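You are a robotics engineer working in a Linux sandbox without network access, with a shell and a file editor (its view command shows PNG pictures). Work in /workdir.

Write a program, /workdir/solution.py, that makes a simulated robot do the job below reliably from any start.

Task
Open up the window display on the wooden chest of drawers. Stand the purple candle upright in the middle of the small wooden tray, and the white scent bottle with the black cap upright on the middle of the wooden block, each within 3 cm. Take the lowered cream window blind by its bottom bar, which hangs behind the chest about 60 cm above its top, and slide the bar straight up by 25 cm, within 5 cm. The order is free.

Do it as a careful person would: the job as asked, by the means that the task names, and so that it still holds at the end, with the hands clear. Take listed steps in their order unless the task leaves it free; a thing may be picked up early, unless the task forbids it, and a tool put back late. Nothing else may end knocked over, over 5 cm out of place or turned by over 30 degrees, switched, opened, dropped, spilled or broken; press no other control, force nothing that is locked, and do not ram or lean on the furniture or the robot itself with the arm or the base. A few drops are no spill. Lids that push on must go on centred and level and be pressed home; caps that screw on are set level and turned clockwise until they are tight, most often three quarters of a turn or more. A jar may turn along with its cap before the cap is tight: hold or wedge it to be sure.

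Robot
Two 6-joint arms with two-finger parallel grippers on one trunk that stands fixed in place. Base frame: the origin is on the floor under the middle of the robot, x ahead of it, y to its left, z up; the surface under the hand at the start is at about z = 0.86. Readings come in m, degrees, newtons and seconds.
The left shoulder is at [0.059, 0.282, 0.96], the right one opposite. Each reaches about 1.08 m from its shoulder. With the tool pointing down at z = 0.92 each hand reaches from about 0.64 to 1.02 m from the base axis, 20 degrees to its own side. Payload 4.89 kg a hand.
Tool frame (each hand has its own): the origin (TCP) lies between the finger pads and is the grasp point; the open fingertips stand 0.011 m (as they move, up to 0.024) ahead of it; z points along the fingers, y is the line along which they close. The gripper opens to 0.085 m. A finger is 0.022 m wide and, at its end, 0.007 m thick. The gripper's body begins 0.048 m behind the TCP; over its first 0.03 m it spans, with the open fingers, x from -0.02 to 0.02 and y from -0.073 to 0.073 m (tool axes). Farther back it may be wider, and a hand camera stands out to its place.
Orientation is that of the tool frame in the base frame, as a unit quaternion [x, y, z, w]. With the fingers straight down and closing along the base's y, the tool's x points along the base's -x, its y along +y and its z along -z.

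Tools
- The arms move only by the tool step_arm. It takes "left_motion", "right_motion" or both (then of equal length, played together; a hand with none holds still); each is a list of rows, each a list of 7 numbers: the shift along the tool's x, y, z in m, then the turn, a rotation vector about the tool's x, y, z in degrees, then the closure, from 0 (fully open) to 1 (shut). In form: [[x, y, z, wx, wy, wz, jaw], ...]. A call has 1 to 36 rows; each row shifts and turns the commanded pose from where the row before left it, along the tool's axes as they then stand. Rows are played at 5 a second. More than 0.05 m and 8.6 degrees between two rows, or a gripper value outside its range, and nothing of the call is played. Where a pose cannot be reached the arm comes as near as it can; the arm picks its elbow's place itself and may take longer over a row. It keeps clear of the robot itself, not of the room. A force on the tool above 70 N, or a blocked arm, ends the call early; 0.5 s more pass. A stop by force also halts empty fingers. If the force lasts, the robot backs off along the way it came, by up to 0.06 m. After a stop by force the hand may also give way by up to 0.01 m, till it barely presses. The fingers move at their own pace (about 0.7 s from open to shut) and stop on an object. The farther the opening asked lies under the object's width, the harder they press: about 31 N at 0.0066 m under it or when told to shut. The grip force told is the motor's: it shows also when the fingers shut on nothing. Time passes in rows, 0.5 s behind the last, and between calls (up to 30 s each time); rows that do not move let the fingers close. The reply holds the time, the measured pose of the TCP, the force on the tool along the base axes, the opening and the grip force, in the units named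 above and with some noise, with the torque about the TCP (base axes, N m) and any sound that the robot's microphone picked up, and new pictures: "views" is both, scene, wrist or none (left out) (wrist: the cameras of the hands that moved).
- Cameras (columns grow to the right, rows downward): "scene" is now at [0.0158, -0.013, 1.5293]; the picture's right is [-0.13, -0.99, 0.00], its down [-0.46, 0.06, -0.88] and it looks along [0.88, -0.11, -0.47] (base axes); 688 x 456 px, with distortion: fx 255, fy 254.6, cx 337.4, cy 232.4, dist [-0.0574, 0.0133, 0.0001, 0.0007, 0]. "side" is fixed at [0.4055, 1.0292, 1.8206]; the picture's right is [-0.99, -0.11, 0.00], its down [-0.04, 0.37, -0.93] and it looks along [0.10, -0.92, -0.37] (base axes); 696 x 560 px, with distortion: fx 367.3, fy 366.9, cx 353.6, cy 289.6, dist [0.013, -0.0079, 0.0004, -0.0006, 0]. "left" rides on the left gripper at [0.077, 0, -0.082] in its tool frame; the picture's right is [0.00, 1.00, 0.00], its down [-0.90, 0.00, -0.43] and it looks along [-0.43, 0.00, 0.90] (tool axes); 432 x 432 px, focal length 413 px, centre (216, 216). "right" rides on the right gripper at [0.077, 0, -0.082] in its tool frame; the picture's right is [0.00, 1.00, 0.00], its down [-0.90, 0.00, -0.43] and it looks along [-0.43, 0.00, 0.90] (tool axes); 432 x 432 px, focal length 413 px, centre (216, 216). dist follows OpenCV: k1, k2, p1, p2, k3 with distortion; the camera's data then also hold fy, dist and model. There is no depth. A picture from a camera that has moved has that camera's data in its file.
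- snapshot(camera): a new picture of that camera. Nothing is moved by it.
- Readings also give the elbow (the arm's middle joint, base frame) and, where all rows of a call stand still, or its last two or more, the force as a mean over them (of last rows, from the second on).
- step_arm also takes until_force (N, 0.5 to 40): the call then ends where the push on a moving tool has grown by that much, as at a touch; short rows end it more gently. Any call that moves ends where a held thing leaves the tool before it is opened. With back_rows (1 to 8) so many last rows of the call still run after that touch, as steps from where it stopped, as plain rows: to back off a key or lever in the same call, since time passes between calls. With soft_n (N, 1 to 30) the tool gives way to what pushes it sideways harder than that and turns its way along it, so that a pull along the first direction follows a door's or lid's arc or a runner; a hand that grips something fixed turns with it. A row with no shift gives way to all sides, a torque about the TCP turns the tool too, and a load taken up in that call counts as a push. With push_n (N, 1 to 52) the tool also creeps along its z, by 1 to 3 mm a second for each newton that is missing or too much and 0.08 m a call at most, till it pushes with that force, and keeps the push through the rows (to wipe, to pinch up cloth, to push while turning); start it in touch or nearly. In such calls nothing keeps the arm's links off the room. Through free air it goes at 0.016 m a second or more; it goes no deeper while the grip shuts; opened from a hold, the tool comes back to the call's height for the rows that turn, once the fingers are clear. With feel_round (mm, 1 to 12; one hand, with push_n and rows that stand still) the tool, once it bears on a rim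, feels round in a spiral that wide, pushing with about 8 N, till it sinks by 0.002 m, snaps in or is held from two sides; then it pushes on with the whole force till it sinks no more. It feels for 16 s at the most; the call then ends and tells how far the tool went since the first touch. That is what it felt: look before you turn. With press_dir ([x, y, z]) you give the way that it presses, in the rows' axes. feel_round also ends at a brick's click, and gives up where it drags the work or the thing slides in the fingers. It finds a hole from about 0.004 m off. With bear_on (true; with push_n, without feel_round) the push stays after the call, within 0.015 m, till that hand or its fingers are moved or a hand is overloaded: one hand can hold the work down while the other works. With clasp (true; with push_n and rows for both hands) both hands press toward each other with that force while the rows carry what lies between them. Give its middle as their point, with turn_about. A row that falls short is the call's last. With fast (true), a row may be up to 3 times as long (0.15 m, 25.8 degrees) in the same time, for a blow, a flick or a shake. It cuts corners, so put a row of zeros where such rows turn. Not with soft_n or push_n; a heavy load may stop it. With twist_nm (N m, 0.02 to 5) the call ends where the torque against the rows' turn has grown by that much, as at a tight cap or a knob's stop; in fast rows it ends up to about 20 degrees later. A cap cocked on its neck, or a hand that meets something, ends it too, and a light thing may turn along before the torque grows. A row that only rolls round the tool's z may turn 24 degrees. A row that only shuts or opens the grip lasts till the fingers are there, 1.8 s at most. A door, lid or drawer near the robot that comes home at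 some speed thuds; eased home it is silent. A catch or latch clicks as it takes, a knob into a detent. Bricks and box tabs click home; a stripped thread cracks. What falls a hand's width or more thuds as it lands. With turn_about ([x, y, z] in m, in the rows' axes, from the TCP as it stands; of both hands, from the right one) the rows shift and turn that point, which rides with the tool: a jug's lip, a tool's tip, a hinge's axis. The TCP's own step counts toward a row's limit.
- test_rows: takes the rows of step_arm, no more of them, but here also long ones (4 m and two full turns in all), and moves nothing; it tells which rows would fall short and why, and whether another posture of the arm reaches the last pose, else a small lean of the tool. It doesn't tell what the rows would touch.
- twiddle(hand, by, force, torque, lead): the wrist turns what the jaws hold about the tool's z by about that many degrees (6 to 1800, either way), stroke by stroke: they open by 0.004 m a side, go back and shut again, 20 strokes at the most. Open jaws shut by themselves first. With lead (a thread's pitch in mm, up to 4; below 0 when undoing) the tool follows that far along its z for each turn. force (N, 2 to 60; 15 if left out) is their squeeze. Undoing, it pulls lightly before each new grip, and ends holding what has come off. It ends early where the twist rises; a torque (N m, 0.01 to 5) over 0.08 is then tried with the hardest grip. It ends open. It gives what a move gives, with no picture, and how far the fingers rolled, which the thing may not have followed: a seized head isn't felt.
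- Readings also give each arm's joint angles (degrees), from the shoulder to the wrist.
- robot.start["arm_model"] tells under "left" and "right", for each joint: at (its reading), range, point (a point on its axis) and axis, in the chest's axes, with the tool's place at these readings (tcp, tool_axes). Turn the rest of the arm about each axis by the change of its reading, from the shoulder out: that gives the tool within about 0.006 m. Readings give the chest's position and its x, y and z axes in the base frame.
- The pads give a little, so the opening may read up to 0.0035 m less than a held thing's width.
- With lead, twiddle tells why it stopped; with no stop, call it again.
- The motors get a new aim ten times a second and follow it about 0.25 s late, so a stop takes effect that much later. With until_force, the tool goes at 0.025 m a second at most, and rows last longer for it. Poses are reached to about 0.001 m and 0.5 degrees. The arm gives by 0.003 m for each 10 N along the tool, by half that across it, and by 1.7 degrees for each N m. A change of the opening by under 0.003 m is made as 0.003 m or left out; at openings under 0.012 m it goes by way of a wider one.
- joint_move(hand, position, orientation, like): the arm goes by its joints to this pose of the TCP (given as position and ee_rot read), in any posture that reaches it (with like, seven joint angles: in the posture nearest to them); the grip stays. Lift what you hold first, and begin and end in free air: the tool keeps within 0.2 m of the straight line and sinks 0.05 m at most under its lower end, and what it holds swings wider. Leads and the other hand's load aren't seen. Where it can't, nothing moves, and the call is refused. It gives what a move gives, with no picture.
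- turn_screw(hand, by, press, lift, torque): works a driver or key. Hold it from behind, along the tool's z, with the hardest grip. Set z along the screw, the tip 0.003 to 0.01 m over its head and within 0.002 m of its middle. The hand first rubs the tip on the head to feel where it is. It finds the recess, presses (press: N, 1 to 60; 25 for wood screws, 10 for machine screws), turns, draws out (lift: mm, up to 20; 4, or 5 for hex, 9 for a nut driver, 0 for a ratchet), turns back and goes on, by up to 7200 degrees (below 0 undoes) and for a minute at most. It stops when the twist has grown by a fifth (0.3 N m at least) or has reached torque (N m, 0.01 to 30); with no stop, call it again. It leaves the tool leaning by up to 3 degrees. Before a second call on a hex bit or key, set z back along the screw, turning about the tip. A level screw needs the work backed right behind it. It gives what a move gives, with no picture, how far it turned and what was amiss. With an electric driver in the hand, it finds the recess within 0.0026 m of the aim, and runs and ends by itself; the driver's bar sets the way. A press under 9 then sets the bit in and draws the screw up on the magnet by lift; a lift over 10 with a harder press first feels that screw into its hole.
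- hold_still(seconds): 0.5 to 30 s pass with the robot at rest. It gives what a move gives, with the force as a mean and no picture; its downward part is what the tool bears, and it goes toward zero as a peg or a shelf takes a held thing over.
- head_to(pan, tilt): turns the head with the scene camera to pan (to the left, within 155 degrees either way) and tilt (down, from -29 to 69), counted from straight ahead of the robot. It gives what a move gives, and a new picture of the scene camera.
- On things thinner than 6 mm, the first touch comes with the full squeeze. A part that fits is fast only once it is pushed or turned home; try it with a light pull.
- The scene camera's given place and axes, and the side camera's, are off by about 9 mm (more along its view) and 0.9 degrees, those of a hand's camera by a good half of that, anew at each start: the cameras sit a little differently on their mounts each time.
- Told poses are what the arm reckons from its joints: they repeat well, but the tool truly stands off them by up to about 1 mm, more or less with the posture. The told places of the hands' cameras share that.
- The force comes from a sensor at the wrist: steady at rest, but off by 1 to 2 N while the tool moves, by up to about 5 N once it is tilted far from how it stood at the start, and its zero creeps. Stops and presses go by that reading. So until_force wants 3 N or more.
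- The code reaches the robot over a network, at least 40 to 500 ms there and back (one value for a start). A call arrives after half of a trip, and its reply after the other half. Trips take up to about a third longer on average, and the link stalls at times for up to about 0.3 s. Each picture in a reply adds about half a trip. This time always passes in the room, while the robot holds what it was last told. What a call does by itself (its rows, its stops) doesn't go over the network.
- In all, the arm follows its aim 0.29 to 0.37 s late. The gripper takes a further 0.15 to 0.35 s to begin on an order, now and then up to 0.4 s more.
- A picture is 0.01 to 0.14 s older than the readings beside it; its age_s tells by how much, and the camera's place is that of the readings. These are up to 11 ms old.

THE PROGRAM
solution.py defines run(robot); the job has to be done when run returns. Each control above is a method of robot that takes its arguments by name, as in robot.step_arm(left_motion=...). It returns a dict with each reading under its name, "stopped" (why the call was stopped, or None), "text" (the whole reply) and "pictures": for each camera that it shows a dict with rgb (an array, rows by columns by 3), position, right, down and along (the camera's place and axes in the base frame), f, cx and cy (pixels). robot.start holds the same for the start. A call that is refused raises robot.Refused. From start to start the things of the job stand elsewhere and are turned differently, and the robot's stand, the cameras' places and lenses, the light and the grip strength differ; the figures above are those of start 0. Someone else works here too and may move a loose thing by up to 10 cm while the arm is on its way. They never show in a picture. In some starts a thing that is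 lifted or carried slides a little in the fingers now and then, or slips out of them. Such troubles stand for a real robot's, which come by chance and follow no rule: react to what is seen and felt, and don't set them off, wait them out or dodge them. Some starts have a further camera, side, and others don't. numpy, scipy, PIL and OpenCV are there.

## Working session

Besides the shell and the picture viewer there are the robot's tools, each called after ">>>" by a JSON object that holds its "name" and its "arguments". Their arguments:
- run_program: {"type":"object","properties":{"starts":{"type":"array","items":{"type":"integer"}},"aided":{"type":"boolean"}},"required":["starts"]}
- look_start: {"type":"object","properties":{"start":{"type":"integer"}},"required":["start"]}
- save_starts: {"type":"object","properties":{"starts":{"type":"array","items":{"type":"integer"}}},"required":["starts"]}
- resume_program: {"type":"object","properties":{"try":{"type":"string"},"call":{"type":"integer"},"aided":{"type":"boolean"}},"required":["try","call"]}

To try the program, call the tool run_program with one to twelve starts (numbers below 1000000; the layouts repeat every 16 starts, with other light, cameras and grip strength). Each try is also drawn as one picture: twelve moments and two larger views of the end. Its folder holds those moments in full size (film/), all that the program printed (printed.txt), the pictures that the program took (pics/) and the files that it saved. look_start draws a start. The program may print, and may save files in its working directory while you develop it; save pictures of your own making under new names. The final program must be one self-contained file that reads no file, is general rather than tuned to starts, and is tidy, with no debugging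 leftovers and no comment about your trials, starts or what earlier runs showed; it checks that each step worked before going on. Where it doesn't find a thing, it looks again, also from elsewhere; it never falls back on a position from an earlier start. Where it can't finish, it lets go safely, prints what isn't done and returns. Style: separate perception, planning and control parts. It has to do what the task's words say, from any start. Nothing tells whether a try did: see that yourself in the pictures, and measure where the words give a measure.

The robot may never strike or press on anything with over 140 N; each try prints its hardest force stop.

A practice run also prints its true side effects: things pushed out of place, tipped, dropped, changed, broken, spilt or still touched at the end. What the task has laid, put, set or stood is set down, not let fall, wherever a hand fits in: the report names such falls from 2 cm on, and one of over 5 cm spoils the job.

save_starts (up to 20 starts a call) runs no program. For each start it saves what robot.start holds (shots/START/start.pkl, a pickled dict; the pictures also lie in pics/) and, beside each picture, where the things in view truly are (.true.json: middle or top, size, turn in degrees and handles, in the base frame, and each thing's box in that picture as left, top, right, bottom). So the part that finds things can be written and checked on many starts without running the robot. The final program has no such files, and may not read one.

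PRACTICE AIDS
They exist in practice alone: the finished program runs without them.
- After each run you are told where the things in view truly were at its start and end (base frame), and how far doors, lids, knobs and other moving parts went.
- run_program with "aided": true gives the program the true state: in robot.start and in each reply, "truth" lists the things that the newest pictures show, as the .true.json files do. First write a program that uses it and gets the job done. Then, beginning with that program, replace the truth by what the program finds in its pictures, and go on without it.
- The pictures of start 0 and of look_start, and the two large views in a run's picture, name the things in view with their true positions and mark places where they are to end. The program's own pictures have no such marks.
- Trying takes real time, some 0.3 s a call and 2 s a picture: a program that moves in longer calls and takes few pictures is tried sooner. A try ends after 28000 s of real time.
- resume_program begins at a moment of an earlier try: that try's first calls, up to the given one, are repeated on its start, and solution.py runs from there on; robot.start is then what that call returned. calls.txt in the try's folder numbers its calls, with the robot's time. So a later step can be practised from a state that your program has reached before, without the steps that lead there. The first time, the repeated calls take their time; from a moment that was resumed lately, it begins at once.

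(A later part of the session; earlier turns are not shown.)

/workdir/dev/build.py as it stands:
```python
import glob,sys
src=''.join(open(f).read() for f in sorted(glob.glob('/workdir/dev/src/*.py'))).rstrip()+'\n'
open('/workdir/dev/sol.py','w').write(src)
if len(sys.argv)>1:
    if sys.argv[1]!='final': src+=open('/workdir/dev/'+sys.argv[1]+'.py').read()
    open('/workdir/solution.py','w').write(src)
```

View /tmp/m.png

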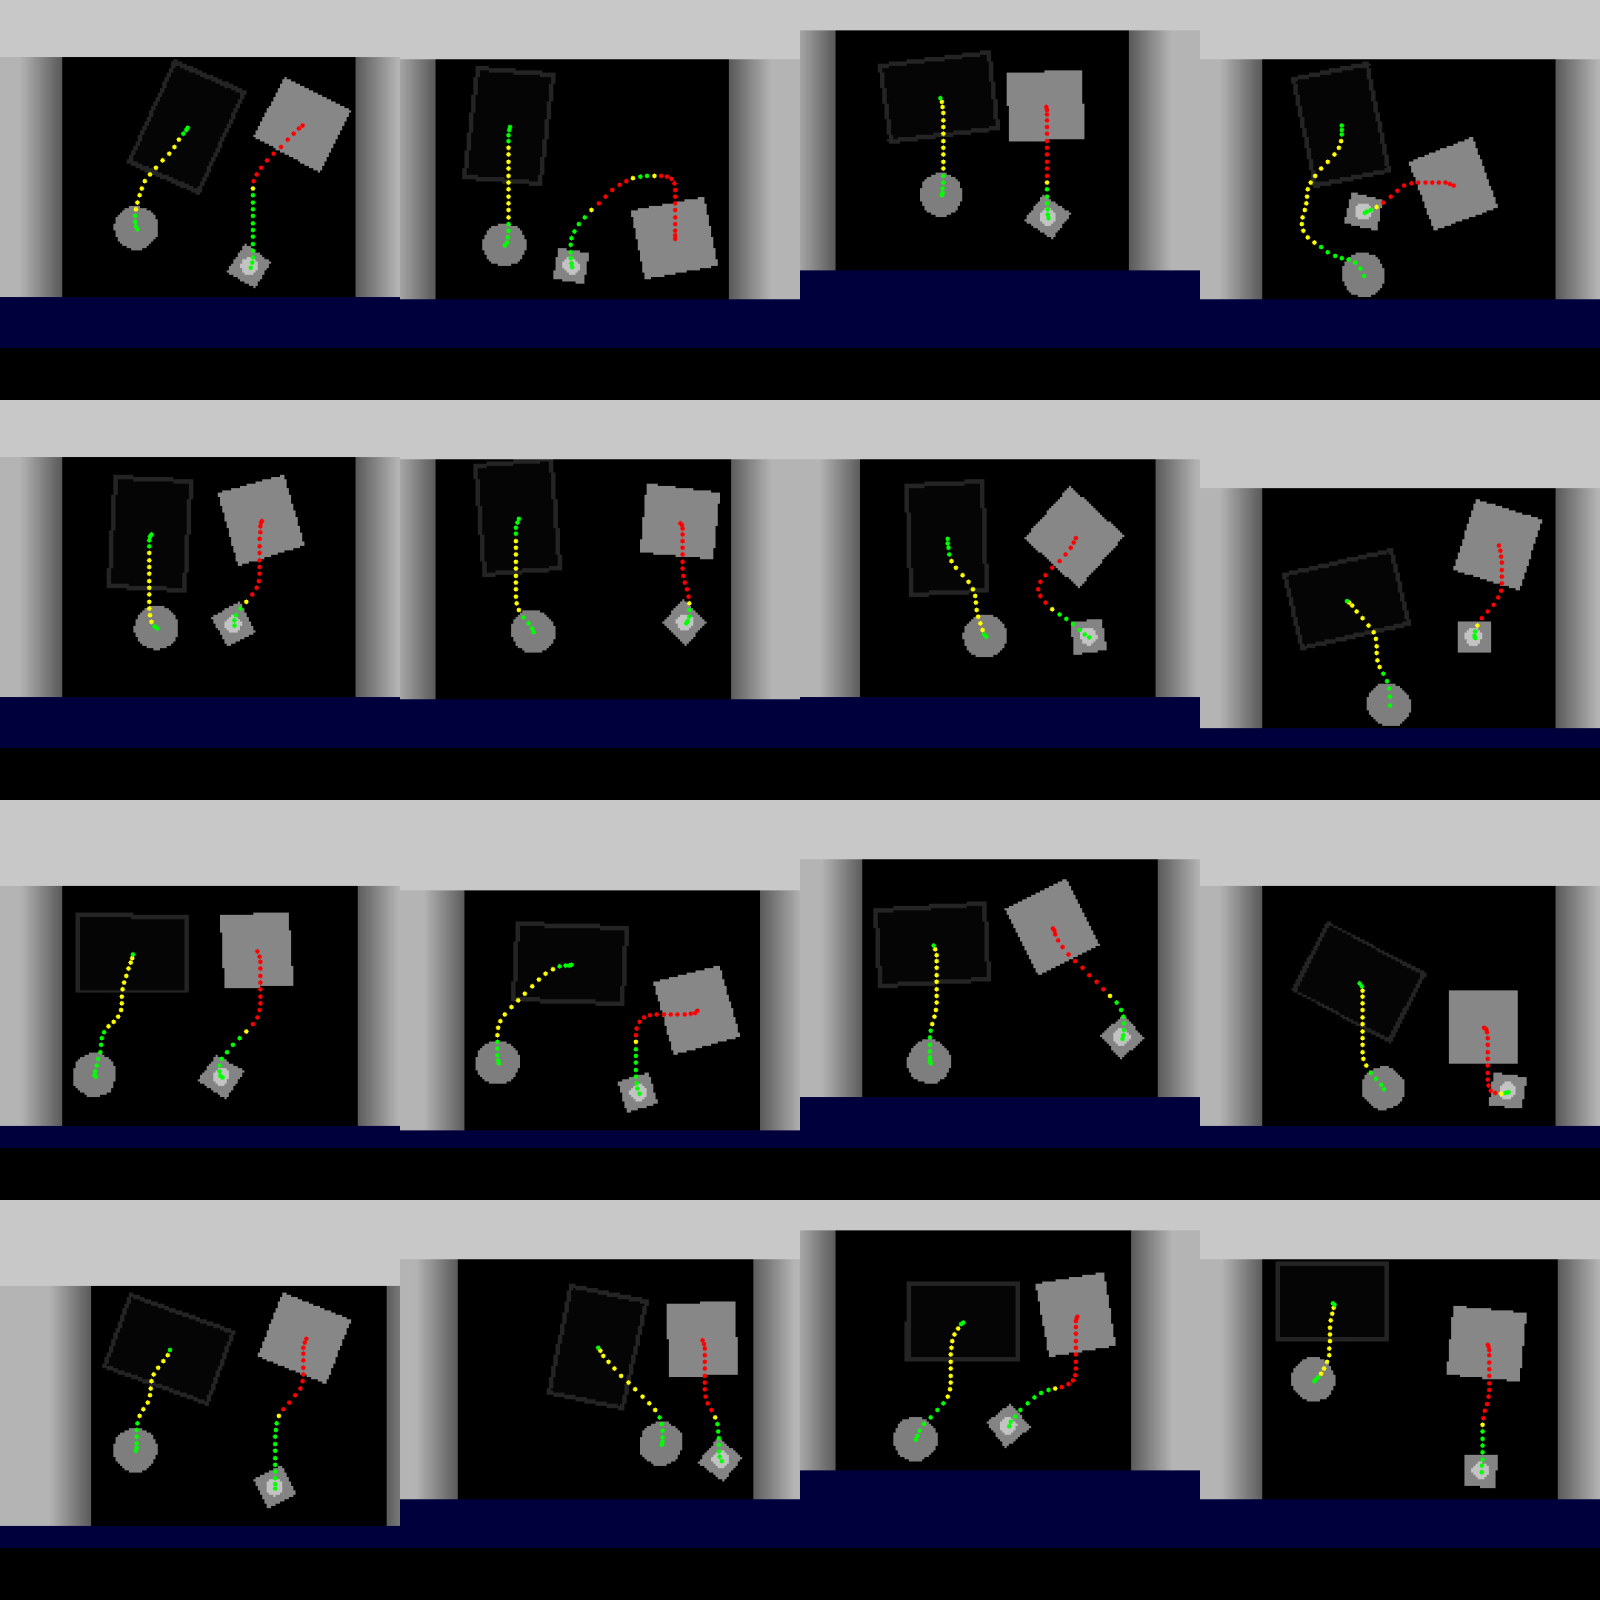

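```bash
cd /workdir; for m in edge tip; do (cat dev/log.py; sed "s/@MODE@/$m/" dev/drop_part.py) > dev/$m.py; done; python3 dev/build.py edge
```

```text
(no output)
```

>>> {"name": "run_program", "arguments": {"starts": [34,35,36,37,38,39,40,41], "aided": true}}

```text
start 34: the program ran to its end; ended at 736 s after 242 calls; force stops 0; side effects: none; picture: runs/009_start34/film.png
truly, at the start (base frame, m): scented candle middle [0.515, 0.324, 0.902], turned 9.0 degrees; day report tray middle [0.69, 0.327, 0.872], turned 97.0 degrees; sealed scent bottle middle [0.474, 0.132, 0.925], turned 56.0 degrees; wooden riser block middle [0.674, 0.136, 0.905], turned 92.0 degrees; right window blind bar middle [0.769, 0.3, 1.485], slid to 0.0 (shut 0.0, open 0.875); scatter cushion middle [0.568, -0.169, 0.918]
truly, at the end (base frame, m): scented candle middle [0.688, 0.324, 0.906], turned -120.0 degrees; day report tray middle [0.691, 0.328, 0.872], turned 97.0 degrees; sealed scent bottle middle [0.667, 0.128, 1.015], turned 169.0 degrees; wooden riser block middle [0.674, 0.136, 0.905], turned 92.0 degrees; right window blind bar middle [0.769, 0.3, 1.735], slid to 0.2505 (shut 0.0, open 0.875); scatter cushion middle [0.568, 0.671, 0.918]
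truly, parts that move: right window blind bar slides from 0 (shut) to 875 (open) mm: 0 at the start, 0 to 250.5 on the way, 250.5 at the end; knee s drawer slides from 0 (shut) to 296 (open) mm: 0 at the start, 0 to 0 on the way, 0 at the end; wool s drawer slides from 0 (shut) to 296 (open) mm: 0 at the start, 0 to 0 on the way, 0 at the end; ankle s drawer slides from 0 (shut) to 296 (open) mm: 0 at the start, 0 to 0 on the way, 0 at the end; wool m drawer slides from 0 (shut) to 296 (open) mm: 0 at the start, 0 to 0 on the way, 0 at the end; sport s drawer slides from 0 (shut) to 296 (open) mm: 0 at the start, 0 to 0 on the way, 0 at the end
Setback: the candle isn't where it was; looking again.
Setback: injected drop; looking again.
Setback: injected drop; looking again.
Setback: the bottle slipped out; looking again.
Setback: the bottle slipped out; looking again.
The blind is up, the candle stands in the tray and the bottle on the block.

start 35: the program ran to its end; ended at 1588 s after 478 calls; force stops 0; side effects: scent bottle tipped; scent bottle was dropped, not set down; sealed scent bottle was let fall 9 cm into its place; picture: runs/009_start35/film.png
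truly, at the start (base frame, m): scented candle middle [0.37, 0.284, 0.902], turned -78.0 degrees; day report tray middle [0.64, 0.324, 0.872], turned 11.0 degrees; sealed scent bottle middle [0.484, 0.283, 0.925], turned -11.0 degrees; wooden riser block middle [0.533, 0.123, 0.905], turned 20.0 degrees; right window blind bar middle [0.719, 0.25, 1.485], slid to 0.0 (shut 0.0, open 0.875); scatter cushion middle [0.518, -0.219, 0.918]
truly, at the end (base frame, m): scented candle middle [0.643, 0.328, 0.906], turned 82.0 degrees; day report tray middle [0.644, 0.326, 0.872], turned 13.0 degrees; sealed scent bottle middle [0.522, 0.257, 0.887], turned 20.0 degrees; wooden riser block middle [0.533, 0.123, 0.905], turned 20.0 degrees; right window blind bar middle [0.719, 0.25, 1.736], slid to 0.2512 (shut 0.0, open 0.875); scatter cushion middle [0.514, 0.627, 0.918]
truly, parts that move: right window blind bar slides from 0 (shut) to 875 (open) mm: 0 at the start, 0 to 251.2 on the way, 251.2 at the end; knee s drawer slides from 0 (shut) to 296 (open) mm: 0 at the start, 0 to 0 on the way, 0 at the end; wool s drawer slides from 0 (shut) to 296 (open) mm: 0 at the start, 0 to 0 on the way, 0 at the end; knee m drawer slides from 0 (shut) to 296 (open) mm: 0 at the start, 0 to 0 on the way, 0 at the end; ankle s drawer slides from 0 (shut) to 296 (open) mm: 0 at the start, 0 to 0 on the way, 0 at the end
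Setback: injected drop; looking again.
Setback: the fingers didn't close on the candle; looking again.
Setback: injected drop; looking again.
Setback: the hand has no room at the bottle; looking again.
Setback: the candle isn't where it was; looking again.
Setback: the candle isn't where it was; looking again.
Setback: the hand has no room at the bottle; looking again.
Setback: the hand has no room at the bottle; looking again.
Setback: the hand has no room at the bottle; looking again.
Setback: the hand has no room at the bottle; looking again.
Setback: the hand has no room at the bottle; looking again.
Setback: the hand has no room at the bottle; looking again.
Not done: bottle

start 36: the program ran to its end; ended at 557 s after 212 calls; force stops 0; side effects: none; picture: runs/009_start36/film.png
truly, at the start (base frame, m): scented candle middle [0.455, 0.297, 0.902], turned -160.0 degrees; day report tray middle [0.624, 0.307, 0.872], turned -3.0 degrees; sealed scent bottle middle [0.461, 0.158, 0.925], turned -152.0 degrees; wooden riser block middle [0.649, 0.108, 0.905], turned 16.0 degrees; right window blind bar middle [0.719, 0.25, 1.485], slid to 0.0 (shut 0.0, open 0.875); scatter cushion middle [0.518, -0.219, 0.918]
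truly, at the end (base frame, m): scented candle middle [0.672, 0.305, 0.906], turned 170.0 degrees; day report tray middle [0.671, 0.308, 0.872], turned -2.0 degrees; sealed scent bottle middle [0.648, 0.106, 1.015], turned 0.0 degrees; wooden riser block middle [0.649, 0.108, 0.905], turned 16.0 degrees; right window blind bar middle [0.719, 0.25, 1.735], slid to 0.2507 (shut 0.0, open 0.875); scatter cushion middle [0.518, 0.621, 0.918]
truly, parts that move: right window blind bar slides from 0 (shut) to 875 (open) mm: 0 at the start, 0 to 250.7 on the way, 250.7 at the end; knee s drawer slides from 0 (shut) to 296 (open) mm: 0 at the start, 0 to 0 on the way, 0 at the end; wool s drawer slides from 0 (shut) to 296 (open) mm: 0 at the start, 0 to 0 on the way, 0 at the end; knee m drawer slides from 0 (shut) to 296 (open) mm: 0 at the start, 0 to 0 on the way, 0 at the end; wool m drawer slides from 0 (shut) to 296 (open) mm: 0 at the start, 0 to 0 on the way, 0 at the end
Setback: injected drop; looking again.
Setback: the candle slipped out; looking again.
Setback: injected drop; looking again.
Setback: the candle slipped out; looking again.
The blind is up, the candle stands in the tray and the bottle on the block.

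start 37: the program ran to its end; ended at 847 s after 281 calls; force stops 0; side effects: scent bottle tipped; scent bottle was dropped, not set down; sealed scent bottle was let fall 14 cm into its place; picture: runs/009_start37/film.png
truly, at the start (base frame, m): scented candle middle [0.448, 0.339, 0.902], turned 115.0 degrees; day report tray middle [0.653, 0.366, 0.872], turned -175.0 degrees; sealed scent bottle middle [0.464, 0.065, 0.925], turned 47.0 degrees; wooden riser block middle [0.645, 0.075, 0.905], turned -96.0 degrees; right window blind bar middle [0.719, 0.3, 1.485], slid to 0.0 (shut 0.0, open 0.875); scatter cushion middle [0.518, -0.169, 0.918]
truly, at the end (base frame, m): scented candle middle [0.651, 0.368, 0.906], turned 12.0 degrees; day report tray middle [0.653, 0.366, 0.872], turned -175.0 degrees; sealed scent bottle middle [0.506, 0.05, 0.887], turned 111.0 degrees; wooden riser block middle [0.645, 0.075, 0.905], turned -96.0 degrees; right window blind bar middle [0.719, 0.3, 1.734], slid to 0.2492 (shut 0.0, open 0.875); scatter cushion middle [0.518, 0.671, 0.918]
truly, parts that move: right window blind bar slides from 0 (shut) to 875 (open) mm: 0 at the start, 0 to 249.2 on the way, 249.2 at the end; knee s drawer slides from 0 (shut) to 296 (open) mm: 0 at the start, 0 to 0 on the way, 0 at the end; wool s drawer slides from 0 (shut) to 296 (open) mm: 0 at the start, 0 to 0 on the way, 0 at the end; sport s drawer slides from 0 (shut) to 296 (open) mm: 0 at the start, 0 to 0 on the way, 0 at the end; wool m drawer slides from 0 (shut) to 296 (open) mm: 0 at the start, 0 to 0 on the way, 0 at the end
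Setback: injected drop; looking again.
Setback: injected drop; looking again.
Setback: the hand has no room at the bottle; looking again.
Setback: the hand has no room at the bottle; looking again.
Setback: the hand has no room at the bottle; looking again.
Setback: the hand has no room at the bottle; looking again.
Setback: the hand has no room at the bottle; looking again.
Setback: the hand has no room at the bottle; looking again.
Setback: the hand has no room at the bottle; looking again.
Not done: bottle

start 38: the program ran to its end; ended at 509 s after 192 calls; force stops 0; side effects: none; picture: runs/009_start38/film.png
truly, at the start (base frame, m): scented candle middle [0.44, 0.245, 0.902], turned -124.0 degrees; day report tray middle [0.616, 0.314, 0.872], turned -178.0 degrees; sealed scent bottle middle [0.439, 0.059, 0.925], turned 5.0 degrees; wooden riser block middle [0.618, 0.083, 0.905], turned 48.0 degrees; right window blind bar middle [0.719, 0.25, 1.485], slid to 0.0 (shut 0.0, open 0.875); scatter cushion middle [0.518, -0.219, 0.918]
truly, at the end (base frame, m): scented candle middle [0.631, 0.321, 0.906], turned 81.0 degrees; day report tray middle [0.616, 0.314, 0.872], turned -178.0 degrees; sealed scent bottle middle [0.621, 0.088, 1.015], turned -91.0 degrees; wooden riser block middle [0.618, 0.083, 0.905], turned 48.0 degrees; right window blind bar middle [0.719, 0.25, 1.739], slid to 0.2538 (shut 0.0, open 0.875); scatter cushion middle [0.518, 0.621, 0.918]
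truly, parts that move: right window blind bar slides from 0 (shut) to 875 (open) mm: 0 at the start, 0 to 253.8 on the way, 253.8 at the end; knee s drawer slides from 0 (shut) to 296 (open) mm: 0 at the start, 0 to 0 on the way, 0 at the end; wool s drawer slides from 0 (shut) to 296 (open) mm: 0 at the start, 0 to 0 on the way, 0 at the end; knee m drawer slides from 0 (shut) to 296 (open) mm: 0 at the start, 0 to 0 on the way, 0 at the end; sport s drawer slides from 0 (shut) to 296 (open) mm: 0 at the start, 0 to 0 on the way, 0 at the end; wool m drawer slides from 0 (shut) to 296 (open) mm: 0 at the start, 0 to 0 on the way, 0 at the end
Setback: injected drop; looking again.
Setback: injected drop; looking again.
Setback: the bottle isn't where it was; looking again.
The blind is up, the candle stands in the tray and the bottle on the block.

start 39: the program ran to its end; ended at 573 s after 206 calls; force stops 0; side effects: none; picture: runs/009_start39/film.png
truly, at the start (base frame, m): scented candle middle [0.316, 0.238, 0.902], turned -101.0 degrees; day report tray middle [0.505, 0.315, 0.872], turned -77.0 degrees; sealed scent bottle middle [0.438, 0.085, 0.925], turned -179.0 degrees; wooden riser block middle [0.604, 0.042, 0.905], turned -17.0 degrees; right window blind bar middle [0.669, 0.25, 1.485], slid to 0.0 (shut 0.0, open 0.875); scatter cushion middle [0.468, -0.219, 0.918]
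truly, at the end (base frame, m): scented candle middle [0.501, 0.318, 0.906], turned -102.0 degrees; day report tray middle [0.504, 0.315, 0.872], turned -77.0 degrees; sealed scent bottle middle [0.602, 0.041, 1.015], turned -90.0 degrees; wooden riser block middle [0.604, 0.042, 0.905], turned -17.0 degrees; right window blind bar middle [0.669, 0.25, 1.734], slid to 0.2495 (shut 0.0, open 0.875); scatter cushion middle [0.468, 0.621, 0.918]; knee s drawer middle [0.402, 0.361, 0.728], slid to 0.0 (shut 0.0, open 0.296)
truly, parts that move: right window blind bar slides from 0 (shut) to 875 (open) mm: 0 at the start, 0 to 249.5 on the way, 249.5 at the end; knee s drawer slides from 0 (shut) to 296 (open) mm: 0 at the start, 0 to 0 on the way, 0 at the end; wool s drawer slides from 0 (shut) to 296 (open) mm: 0 at the start, 0 to 0 on the way, 0 at the end; knee m drawer slides from 0 (shut) to 296 (open) mm: 0 at the start, 0 to 0 on the way, 0 at the end; wool m drawer slides from 0 (shut) to 296 (open) mm: 0 at the start, 0 to 0 on the way, 0 at the end; ankle s drawer slides from 0 (shut) to 296 (open) mm: 0 at the start, 0 to 0 on the way, 0 at the end; sport s drawer slides from 0 (shut) to 296 (open) mm: 0 at the start, 0 to 0 on the way, 0 at the end
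Setback: injected drop; looking again.
Setback: injected drop; looking again.
Setback: the bottle isn't where it was; looking again.
Setback: the bottle isn't where it was; looking again.
The blind is up, the candle stands in the tray and the bottle on the block.

start 40: the program ran to its end; ended at 624 s after 213 calls; force stops 0; side effects: none; picture: runs/009_start40/film.png
truly, at the start (base frame, m): scented candle middle [0.369, 0.408, 0.902], turned 26.0 degrees; day report tray middle [0.588, 0.34, 0.872], turned 90.0 degrees; sealed scent bottle middle [0.367, 0.18, 0.925], turned 146.0 degrees; wooden riser block middle [0.594, 0.116, 0.905], turned 2.0 degrees; right window blind bar middle [0.669, 0.25, 1.485], slid to 0.0 (shut 0.0, open 0.875); scatter cushion middle [0.468, -0.219, 0.918]
truly, at the end (base frame, m): scented candle middle [0.592, 0.341, 0.906], turned 149.0 degrees; day report tray middle [0.588, 0.34, 0.872], turned 90.0 degrees; sealed scent bottle middle [0.596, 0.12, 1.015], turned 91.0 degrees; wooden riser block middle [0.594, 0.116, 0.905], turned 2.0 degrees; right window blind bar middle [0.669, 0.25, 1.738], slid to 0.2531 (shut 0.0, open 0.875); scatter cushion middle [0.468, 0.621, 0.918]
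truly, parts that move: right window blind bar slides from 0 (shut) to 875 (open) mm: 0 at the start, 0 to 253.1 on the way, 253.1 at the end; knee s drawer slides from 0 (shut) to 296 (open) mm: 0 at the start, 0 to 0 on the way, 0 at the end; ankle s drawer slides from 0 (shut) to 296 (open) mm: 0 at the start, 0 to 0 on the way, 0 at the end; knee m drawer slides from 0 (shut) to 296 (open) mm: 0 at the start, 0 to 0 on the way, 0 at the end; wool s drawer slides from 0 (shut) to 296 (open) mm: 0 at the start, 0 to 0 on the way, 0 at the end; wool m drawer slides from 0 (shut) to 296 (open) mm: 0 at the start, 0 to 0 on the way, 0 at the end
Setback: injected drop; looking again.
Setback: injected drop; looking again.
Setback: the candle isn't where it was; looking again.
The blind is up, the candle stands in the tray and the bottle on the block.

start 41: the program ran to its end; ended at 1035 s after 420 calls; force stops 0; side effects: candle tipped; picture: runs/009_start41/film.png
truly, at the start (base frame, m): scented candle middle [0.392, 0.402, 0.902], turned 140.0 degrees; day report tray middle [0.57, 0.271, 0.872], turned -93.0 degrees; sealed scent bottle middle [0.338, 0.149, 0.925], turned 16.0 degrees; wooden riser block middle [0.487, 0.044, 0.905], turned 15.0 degrees; right window blind bar middle [0.669, 0.25, 1.485], slid to 0.0 (shut 0.0, open 0.875); scatter cushion middle [0.468, -0.219, 0.918]
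truly, at the end (base frame, m): scented candle middle [0.392, 0.357, 0.897], turned 91.0 degrees; day report tray middle [0.574, 0.274, 0.872], turned -92.0 degrees; sealed scent bottle middle [0.491, 0.042, 1.015], turned -170.0 degrees; wooden riser block middle [0.487, 0.044, 0.905], turned 15.0 degrees; right window blind bar middle [0.669, 0.25, 1.737], slid to 0.2522 (shut 0.0, open 0.875); scatter cushion middle [0.468, 0.621, 0.918]; knee s drawer middle [0.402, 0.36, 0.728], slid to 0.0 (shut 0.0, open 0.296); ankle s drawer middle [0.402, 0.681, 0.728], slid to 0.0 (shut 0.0, open 0.296)
truly, parts that move: right window blind bar slides from 0 (shut) to 875 (open) mm: 0 at the start, 0 to 252.2 on the way, 252.2 at the end; knee s drawer slides from 0 (shut) to 296 (open) mm: 0 at the start, 0 to 0 on the way, 0 at the end; ankle s drawer slides from 0 (shut) to 296 (open) mm: 0 at the start, 0 to 0 on the way, 0 at the end; knee m drawer slides from 0 (shut) to 296 (open) mm: 0 at the start, 0 to 0 on the way, 0 at the end; wool s drawer slides from 0 (shut) to 296 (open) mm: 0 at the start, 0 to 0 on the way, 0 at the end; wool m drawer slides from 0 (shut) to 296 (open) mm: 0 at the start, 0 to 0 on the way, 0 at the end; sport s drawer slides from 0 (shut) to 296 (open) mm: 0 at the start, 0 to 0 on the way, 0 at the end
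Setback: injected drop; looking again.
Setback: the candle isn't where it was; looking again.
Setback: injected drop; looking again.
Not done: candle
```

```bash
cd /workdir && ls && ls dev dev/src runs && wc -l dev/src/*.py && cat dev/src/00_head.py dev/src/10_shapes.py
```

```text
dev
pics
runs
shots
solution.py
start0
tools_m.py
dev:
build.py
cal.pkl
data.py
drop_part.py
ed.py
edge.py
ev1.py
ev2.py
ev3.py
lib0.py
log.py
mont.py
off.py
p0.py
paths.py
sol.py
src
src_v1
src_v2
tip.py
tr.sh

dev/src:
00_head.py
10_shapes.py
20_perception.py
30_planning.py
40_control.py
50_job.py

runs:
002_start0
003_start0
003_start2
003_start4
003_start5
004_start1
004_start10
004_start11
004_start12
004_start13
004_start14
004_start15
004_start3
004_start6
004_start7
004_start8
004_start9
005_start0
005_start3
006_start0
006_start10
006_start14
006_start15
006_start3
006_start7
007_start16
007_start17
007_start18
007_start19
007_start20
007_start21
008_start22
008_start23
008_start24
008_start25
008_start26
008_start27
008_start28
008_start29
008_start30
008_start31
008_start32
008_start33
009_start34
009_start35
009_start36
009_start37
009_start38
009_start39
009_start40
009_start41
   76 dev/src/00_head.py
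  215 dev/src/10_shapes.py
  409 dev/src/20_perception.py
  222 dev/src/30_planning.py
  115 dev/src/40_control.py
  344 dev/src/50_job.py
 1381 total
"""Opens up the window display: raises the blind, stands the scent bottle on
the wooden block and the candle in the tray.

Perception fits models of the things to the hand camera's pictures, planning
picks grips and ways on a height map of the chest, and control moves the left
arm. Lengths are in metres and in the base frame unless said otherwise.
"""
import copy
from dataclasses import dataclass

import cv2
import numpy as np
from scipy.optimize import least_squares
from scipy.sparse import coo_matrix
from scipy.sparse.csgraph import dijkstra
from scipy.spatial import cKDTree
from scipy.spatial.transform import Rotation

TOP_Z = 0.86            # the chest's top
CHEST_DEPTH = 0.43      # from the top's front edge to the window
BAR_ABOVE_TOP = 0.60    # about where the lowered bar hangs
BLIND_RISE = 0.25
AREA = ((0.20, 0.86), (-0.22, 0.64))    # x and y ranges searched for the things

UP = np.array([0.0, 0.0, 1.0])
TOOL_DOWN = np.diag([-1.0, 1.0, -1.0])
CAMERA_IN_TOOL = np.array([0.077, 0.0, -0.081])
MAX_OPENING = 0.085


def turn(axis, degrees):
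    """Rotation matrix (or one for each angle) about 'x', 'y' or 'z'."""
    vectors = np.multiply.outer(np.radians(degrees), np.eye(3)["xyz".index(axis)])
    return Rotation.from_rotvec(vectors).as_matrix()


def unit(v):
    return v / np.linalg.norm(v, axis=-1, keepdims=True)


def ramp(x, zero, one):
    """Goes from 0 at x = zero to 1 at x = one, and stays between them."""
    return np.clip((x - zero) / (one - zero), 0.0, 1.0)


def box_corners(xs, ys, zs):
    return np.array([[x, y, z] for x in xs for y in ys for z in zs])


@dataclass
class Pose:
    pos: np.ndarray
    rot: np.ndarray

    def apply(self, points):
        return np.asarray(points) @ self.rot.T + self.pos

    def shifted(self, by):
        return Pose(self.pos + by, self.rot)

    def inverse(self):
        return Pose(-self.pos @ self.rot, self.rot.T)

    def __matmul__(self, other):
        return Pose(self.apply(other.pos), self.rot @ other.rot)

    @property
    def tilt(self):
        """Degrees between the own z axis and the vertical."""
        return np.degrees(np.arccos(np.clip(self.rot[2, 2], -1.0, 1.0)))

    @property
    def yaw(self):
        return np.degrees(np.arctan2(self.rot[1, 0], self.rot[0, 0]))


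# ---------------------------------------------------------------------------
# Models of the things and of the chest
# ---------------------------------------------------------------------------

COLOURS = ("black", "white", "pale", "gold", "purple", "mauve", "wax", "orange", "amber", "shade", "wood")
SHARP, ROUNDED, HOLLOW = range(3)


def circle(radius, n=20):
    """Points on a circle and their outward normals."""
    angles = np.arange(n) * 2 * np.pi / n
    normals = np.c_[np.cos(angles), np.sin(angles), np.zeros(n)]
    return radius * normals, normals


def rectangle(half_x, half_y, n=6, span=0.8):
    """Points on the sides of a rectangle and their outward normals."""
    normals = np.repeat(circle(1.0, 4)[1].round(), n, axis=0)
    along = np.tile(np.linspace(-span, span, n), 4)[:, None] * np.cross(UP, normals)
    return (normals + along) * [half_x, half_y, 0.0], normals


class Shape:
    """A thing's edges, coloured spots and solid parts, about the middle of its foot.

    A sharp edge shows when either face beside it is turned to the camera, a
    rounded one when just one is, and a hollow one when both are.
    """

    def __init__(self, name, height, width, symmetry, marks, mouth=0.0):
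        self.name, self.height, self.width = name, height, width
        self.symmetry = symmetry    # least turn, in degrees, after which it looks the same
        self.marks = [COLOURS.index(colour) for colour in marks]    # colours that it is known by
        self.mouth = mouth          # radius of the opening in its top
        self.edges = np.zeros((0, 13))
        self.spots = np.zeros((0, 7))
        self.solids = []

    def add_edges(self, points, tangents, face_a, face_b, kind):
        columns = np.broadcast_arrays(points, tangents, face_a, face_b)
        self.edges = np.vstack([self.edges, np.c_[np.hstack(columns), np.full(len(points), kind)]])

    def add_rim(self, outline, z, level_face, side=1.0, kind=SHARP):
        points, normals = outline
        self.add_edges(points + z * UP, np.cross(UP, normals), level_face, side * normals, kind)

    def add_posts(self, outline, heights, spread, kind):
        """Upright edges whose two faces lie `spread` degrees beside the normal."""
        points, normals = outline
        for z in heights:
            self.add_edges(points + z * UP, UP, normals @ turn("z", spread),
                           normals @ turn("z", -spread), kind)

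    def add_spots(self, colour, outline, heights, facing=None, side=1.0):
        points, normals = outline
        normals = side * normals if facing is None else np.broadcast_to(facing, points.shape)
        for z in heights:
            rows = np.c_[points + z * UP, normals, np.full(len(points), COLOURS.index(colour))]
            self.spots = np.vstack([self.spots, rows])

    def add_solid(self, points, foot, top):
        self.solids.append(np.vstack([points + foot * UP, points + top * UP]))

    def middle(self, pose):
        return pose.apply(UP * self.height / 2)

    def place(self, pose):
        """The point under its middle at the height of its lowest point."""
        return np.r_[self.middle(pose)[:2], pose.apply(np.vstack(self.solids))[:, 2].min()]

    def positions(self, places, rotations):
        """Where its foot is when it rests at these places, turned in these ways."""
        positions = places - rotations[..., 2] * self.height / 2
        lowest = (rotations[..., 2, :] @ np.vstack(self.solids).T).min(-1)
        positions[..., 2] = np.maximum(places[..., 2], TOP_Z) - lowest
        return positions

    def exposed(self, points, eyes):
        """For each eye and point, in its own frame: whether the mouth's wall leaves the point in sight."""
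        sunk = (np.hypot(*points[:, :2].T) < self.mouth) & (points[:, 2] > self.height / 2)
        exposed = np.ones((len(eyes), len(points)), bool)
        rays = eyes[:, None] - points[sunk]
        at_rim = points[sunk] + rays * (self.height - points[sunk, 2:]) / np.maximum(rays[..., 2:], 1e-3)
        exposed[:, sunk] = np.hypot(at_rim[..., 0], at_rim[..., 1]) < self.mouth
        return exposed


def corners(half_x, half_y):
    points = box_corners((-half_x, half_x), (-half_y, half_y), (0.0,))
    return points, unit(np.sign(points))


def make_candle():
    shape = Shape("candle", height=0.085, width=0.076, symmetry=0, marks=("purple", "wax", "mauve"), mouth=0.035)
    wall = circle(0.038)
    shape.add_rim(wall, 0.085, UP)
    shape.add_rim(circle(0.035), 0.085, UP, side=-1.0)
    shape.add_rim(circle(0.0345), 0.073, UP, side=-1.0, kind=HOLLOW)
    shape.add_rim(wall, 0.003, -UP)
    shape.add_posts(wall, (0.015, 0.035, 0.055, 0.075), 9.0, ROUNDED)
    for radius in (0.012, 0.025):
        shape.add_spots("wax", circle(radius, 10), (0.073,), UP)
    shape.add_spots("purple", circle(0.0365, 14), (0.085,), UP)
    shape.add_spots("purple", circle(0.038, 12), (0.009, 0.016, 0.07, 0.078))
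    shape.add_spots("mauve", circle(0.022, 12), (0.0,), -UP)
    shape.add_solid(wall[0], 0.0, 0.085)
    return shape


def make_bottle():
    shape = Shape("bottle", height=0.13, width=0.055, symmetry=90, marks=("black",))
    body, cap = rectangle(0.027, 0.027, 5, 0.7), circle(0.0135, 14)
    shape.add_rim(body, 0.086, UP)
    shape.add_rim(body, 0.002, -UP)
    shape.add_posts(corners(0.0255, 0.0255), np.linspace(0.01, 0.078, 6), 45.0, ROUNDED)
    shape.add_rim(cap, 0.1295, UP)
    shape.add_posts(cap, (0.098, 0.112, 0.124), 180 / 14, ROUNDED)
    shape.add_spots("white", rectangle(0.022, 0.022, 4, 0.85), (0.088,), UP)
    shape.add_spots("pale", rectangle(0.0275, 0.0275, 2, 0.6), (0.015, 0.045, 0.072))
    shape.add_spots("pale", rectangle(0.018, 0.018, 2), (0.0,), -UP)
    shape.add_spots("black", circle(0.008, 6), (0.13,), UP)
    shape.add_spots("black", circle(0.0135, 8), (0.114, 0.124))
    shape.add_spots("gold", circle(0.013, 8), (0.1,))
    shape.add_solid(corners(0.0275, 0.0275)[0], 0.0, 0.088)
    shape.add_solid(cap[0], 0.088, 0.13)
    return shape


def make_block():
    shape = Shape("block", height=0.09, width=0.12, symmetry=180, marks=("orange",))
    shape.add_rim(rectangle(0.064, 0.059, 8, 0.85), 0.09, UP)
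    shape.add_rim(rectangle(0.065, 0.06, 8, 0.85), 0.0, -UP)
    shape.add_posts(corners(0.064, 0.059), (0.015, 0.035, 0.055, 0.075), 45.0, ROUNDED)
    shape.add_spots("orange", rectangle(0.052, 0.047, 4), (0.09,), UP)
    shape.add_spots("amber", rectangle(0.065, 0.06, 3, 0.7), (0.025, 0.065))
    shape.add_solid(corners(0.065, 0.06)[0], 0.0, 0.09)
    return shape


def make_tray():
    shape = Shape("tray", height=0.025, width=0.14, symmetry=180, marks=("wood",))
    shape.add_rim(rectangle(0.1, 0.07, 8), 0.024, UP)
    shape.add_rim(rectangle(0.096, 0.066, 8), 0.023, UP, side=-1.0)
    shape.add_spots("shade", rectangle(0.095, 0.065, 6), (0.016,), side=-1.0)
    shape.add_spots("wood", rectangle(0.07, 0.045, 3), (0.004,), UP)
    shape.add_solid(corners(0.1, 0.07)[0], 0.0, 0.004)
    for side in (-1, 1):
        shape.add_solid(corners(0.002, 0.07)[0] + [side * 0.098, 0.0, 0.0], 0.0, 0.025)
        shape.add_solid(corners(0.1, 0.002)[0] + [0.0, side * 0.068, 0.0], 0.0, 0.025)
    return shape


CANDLE, BOTTLE, BLOCK, TRAY = make_candle(), make_bottle(), make_block(), make_tray()
STAND_OF = {BOTTLE: BLOCK, CANDLE: TRAY}
SEAT_HEIGHT = {BLOCK: 0.09, TRAY: 0.004}
CUSHION_SEAM, CUSHION_TOP = 0.06, 0.12      # heights of a cushion's edge and middle

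# The blind's bar, from the middle of its bow handle's rod.
BAR_FRONT, BAR_BACK, BAR_TOP, BAR_BOTTOM = 0.024, 0.038, 0.0155, -0.009
HANDLE_LENGTH, HANDLE_THICKNESS = 0.057, 0.008
WINDOW_BEHIND_HANDLE = 0.07


def finger_solids(opening):
    """Corners of the fingers and their knuckles in the tool frame."""
    half, tip = opening / 2, 0.024 - 0.013 * (opening / MAX_OPENING) ** 3
    return [box_corners((-0.013, 0.013), (side * (half - 0.001), side * (half + width)), zs)
            for side in (-1, 1)
            for width, zs in ((0.009, (tip + 0.001, -0.03)), (0.026, (tip - 0.015, -0.05)))]


def solids_of(poses):
    return [pose.apply(solid) for shape, pose in poses.items() for solid in shape.solids]


class Terrain:
    """A height map of the chest's top with the things, the cushions and the window."""

    CELL = 0.004
    ORIGIN = np.array([-0.2, -0.5])

    def __init__(self, poses, x_range, between_cushions):
        self.x_range, self.y_range = x_range, between_cushions
        self.xs, self.ys = np.meshgrid(self.ORIGIN[0] + self.CELL * np.arange(320),
                                       self.ORIGIN[1] + self.CELL * np.arange(380))
        inside = np.maximum(self.y_range[0] - self.ys, self.ys - self.y_range[1])
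        heights = np.where(inside > 0, np.minimum(CUSHION_SEAM + 0.8 * inside, CUSHION_TOP), 0.0)
        heights[self.xs > x_range[1]] = 2.0
        for solid in solids_of(poses):
            footprint = np.zeros(heights.shape, np.uint8)
            cv2.fillConvexPoly(footprint, cv2.convexHull(self.cells(solid)), 1)
            heights = np.maximum(heights, footprint * (solid[:, 2].max() - TOP_Z))
        self._grown = {0.0: heights.astype(np.float32)}

    def cells(self, points):
        cells = np.round((points[..., :2] - self.ORIGIN) / self.CELL)
        return np.clip(cells, 0, np.array(self.xs.shape[::-1]) - 1).astype(np.int32)

    def z_at(self, points, radius=0.0):
        """The z of the highest surface within a radius around each point."""
        if radius not in self._grown:
            size = 2 * round(radius / self.CELL) + 1
            disc = cv2.getStructuringElement(cv2.MORPH_ELLIPSE, (size, size))
            self._grown[radius] = cv2.dilate(self._grown[0.0], disc)
        cells = self.cells(points)
        return TOP_Z + self._grown[radius][cells[..., 1], cells[..., 0]]

    def free_spot(self, near):
        """A point on the bare top with much room around it, not far from `near`."""
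        bare = (self._grown[0.0] == 0) & (self.xs > self.x_range[0])
        room = self.CELL * cv2.distanceTransform(bare.astype(np.uint8), cv2.DIST_L2, 5)
        best = np.argmax(np.minimum(room, 0.12) - 0.1 * np.hypot(self.xs - near[0], self.ys - near[1]))
        return np.array([self.xs.flat[best], self.ys.flat[best], TOP_Z])
```

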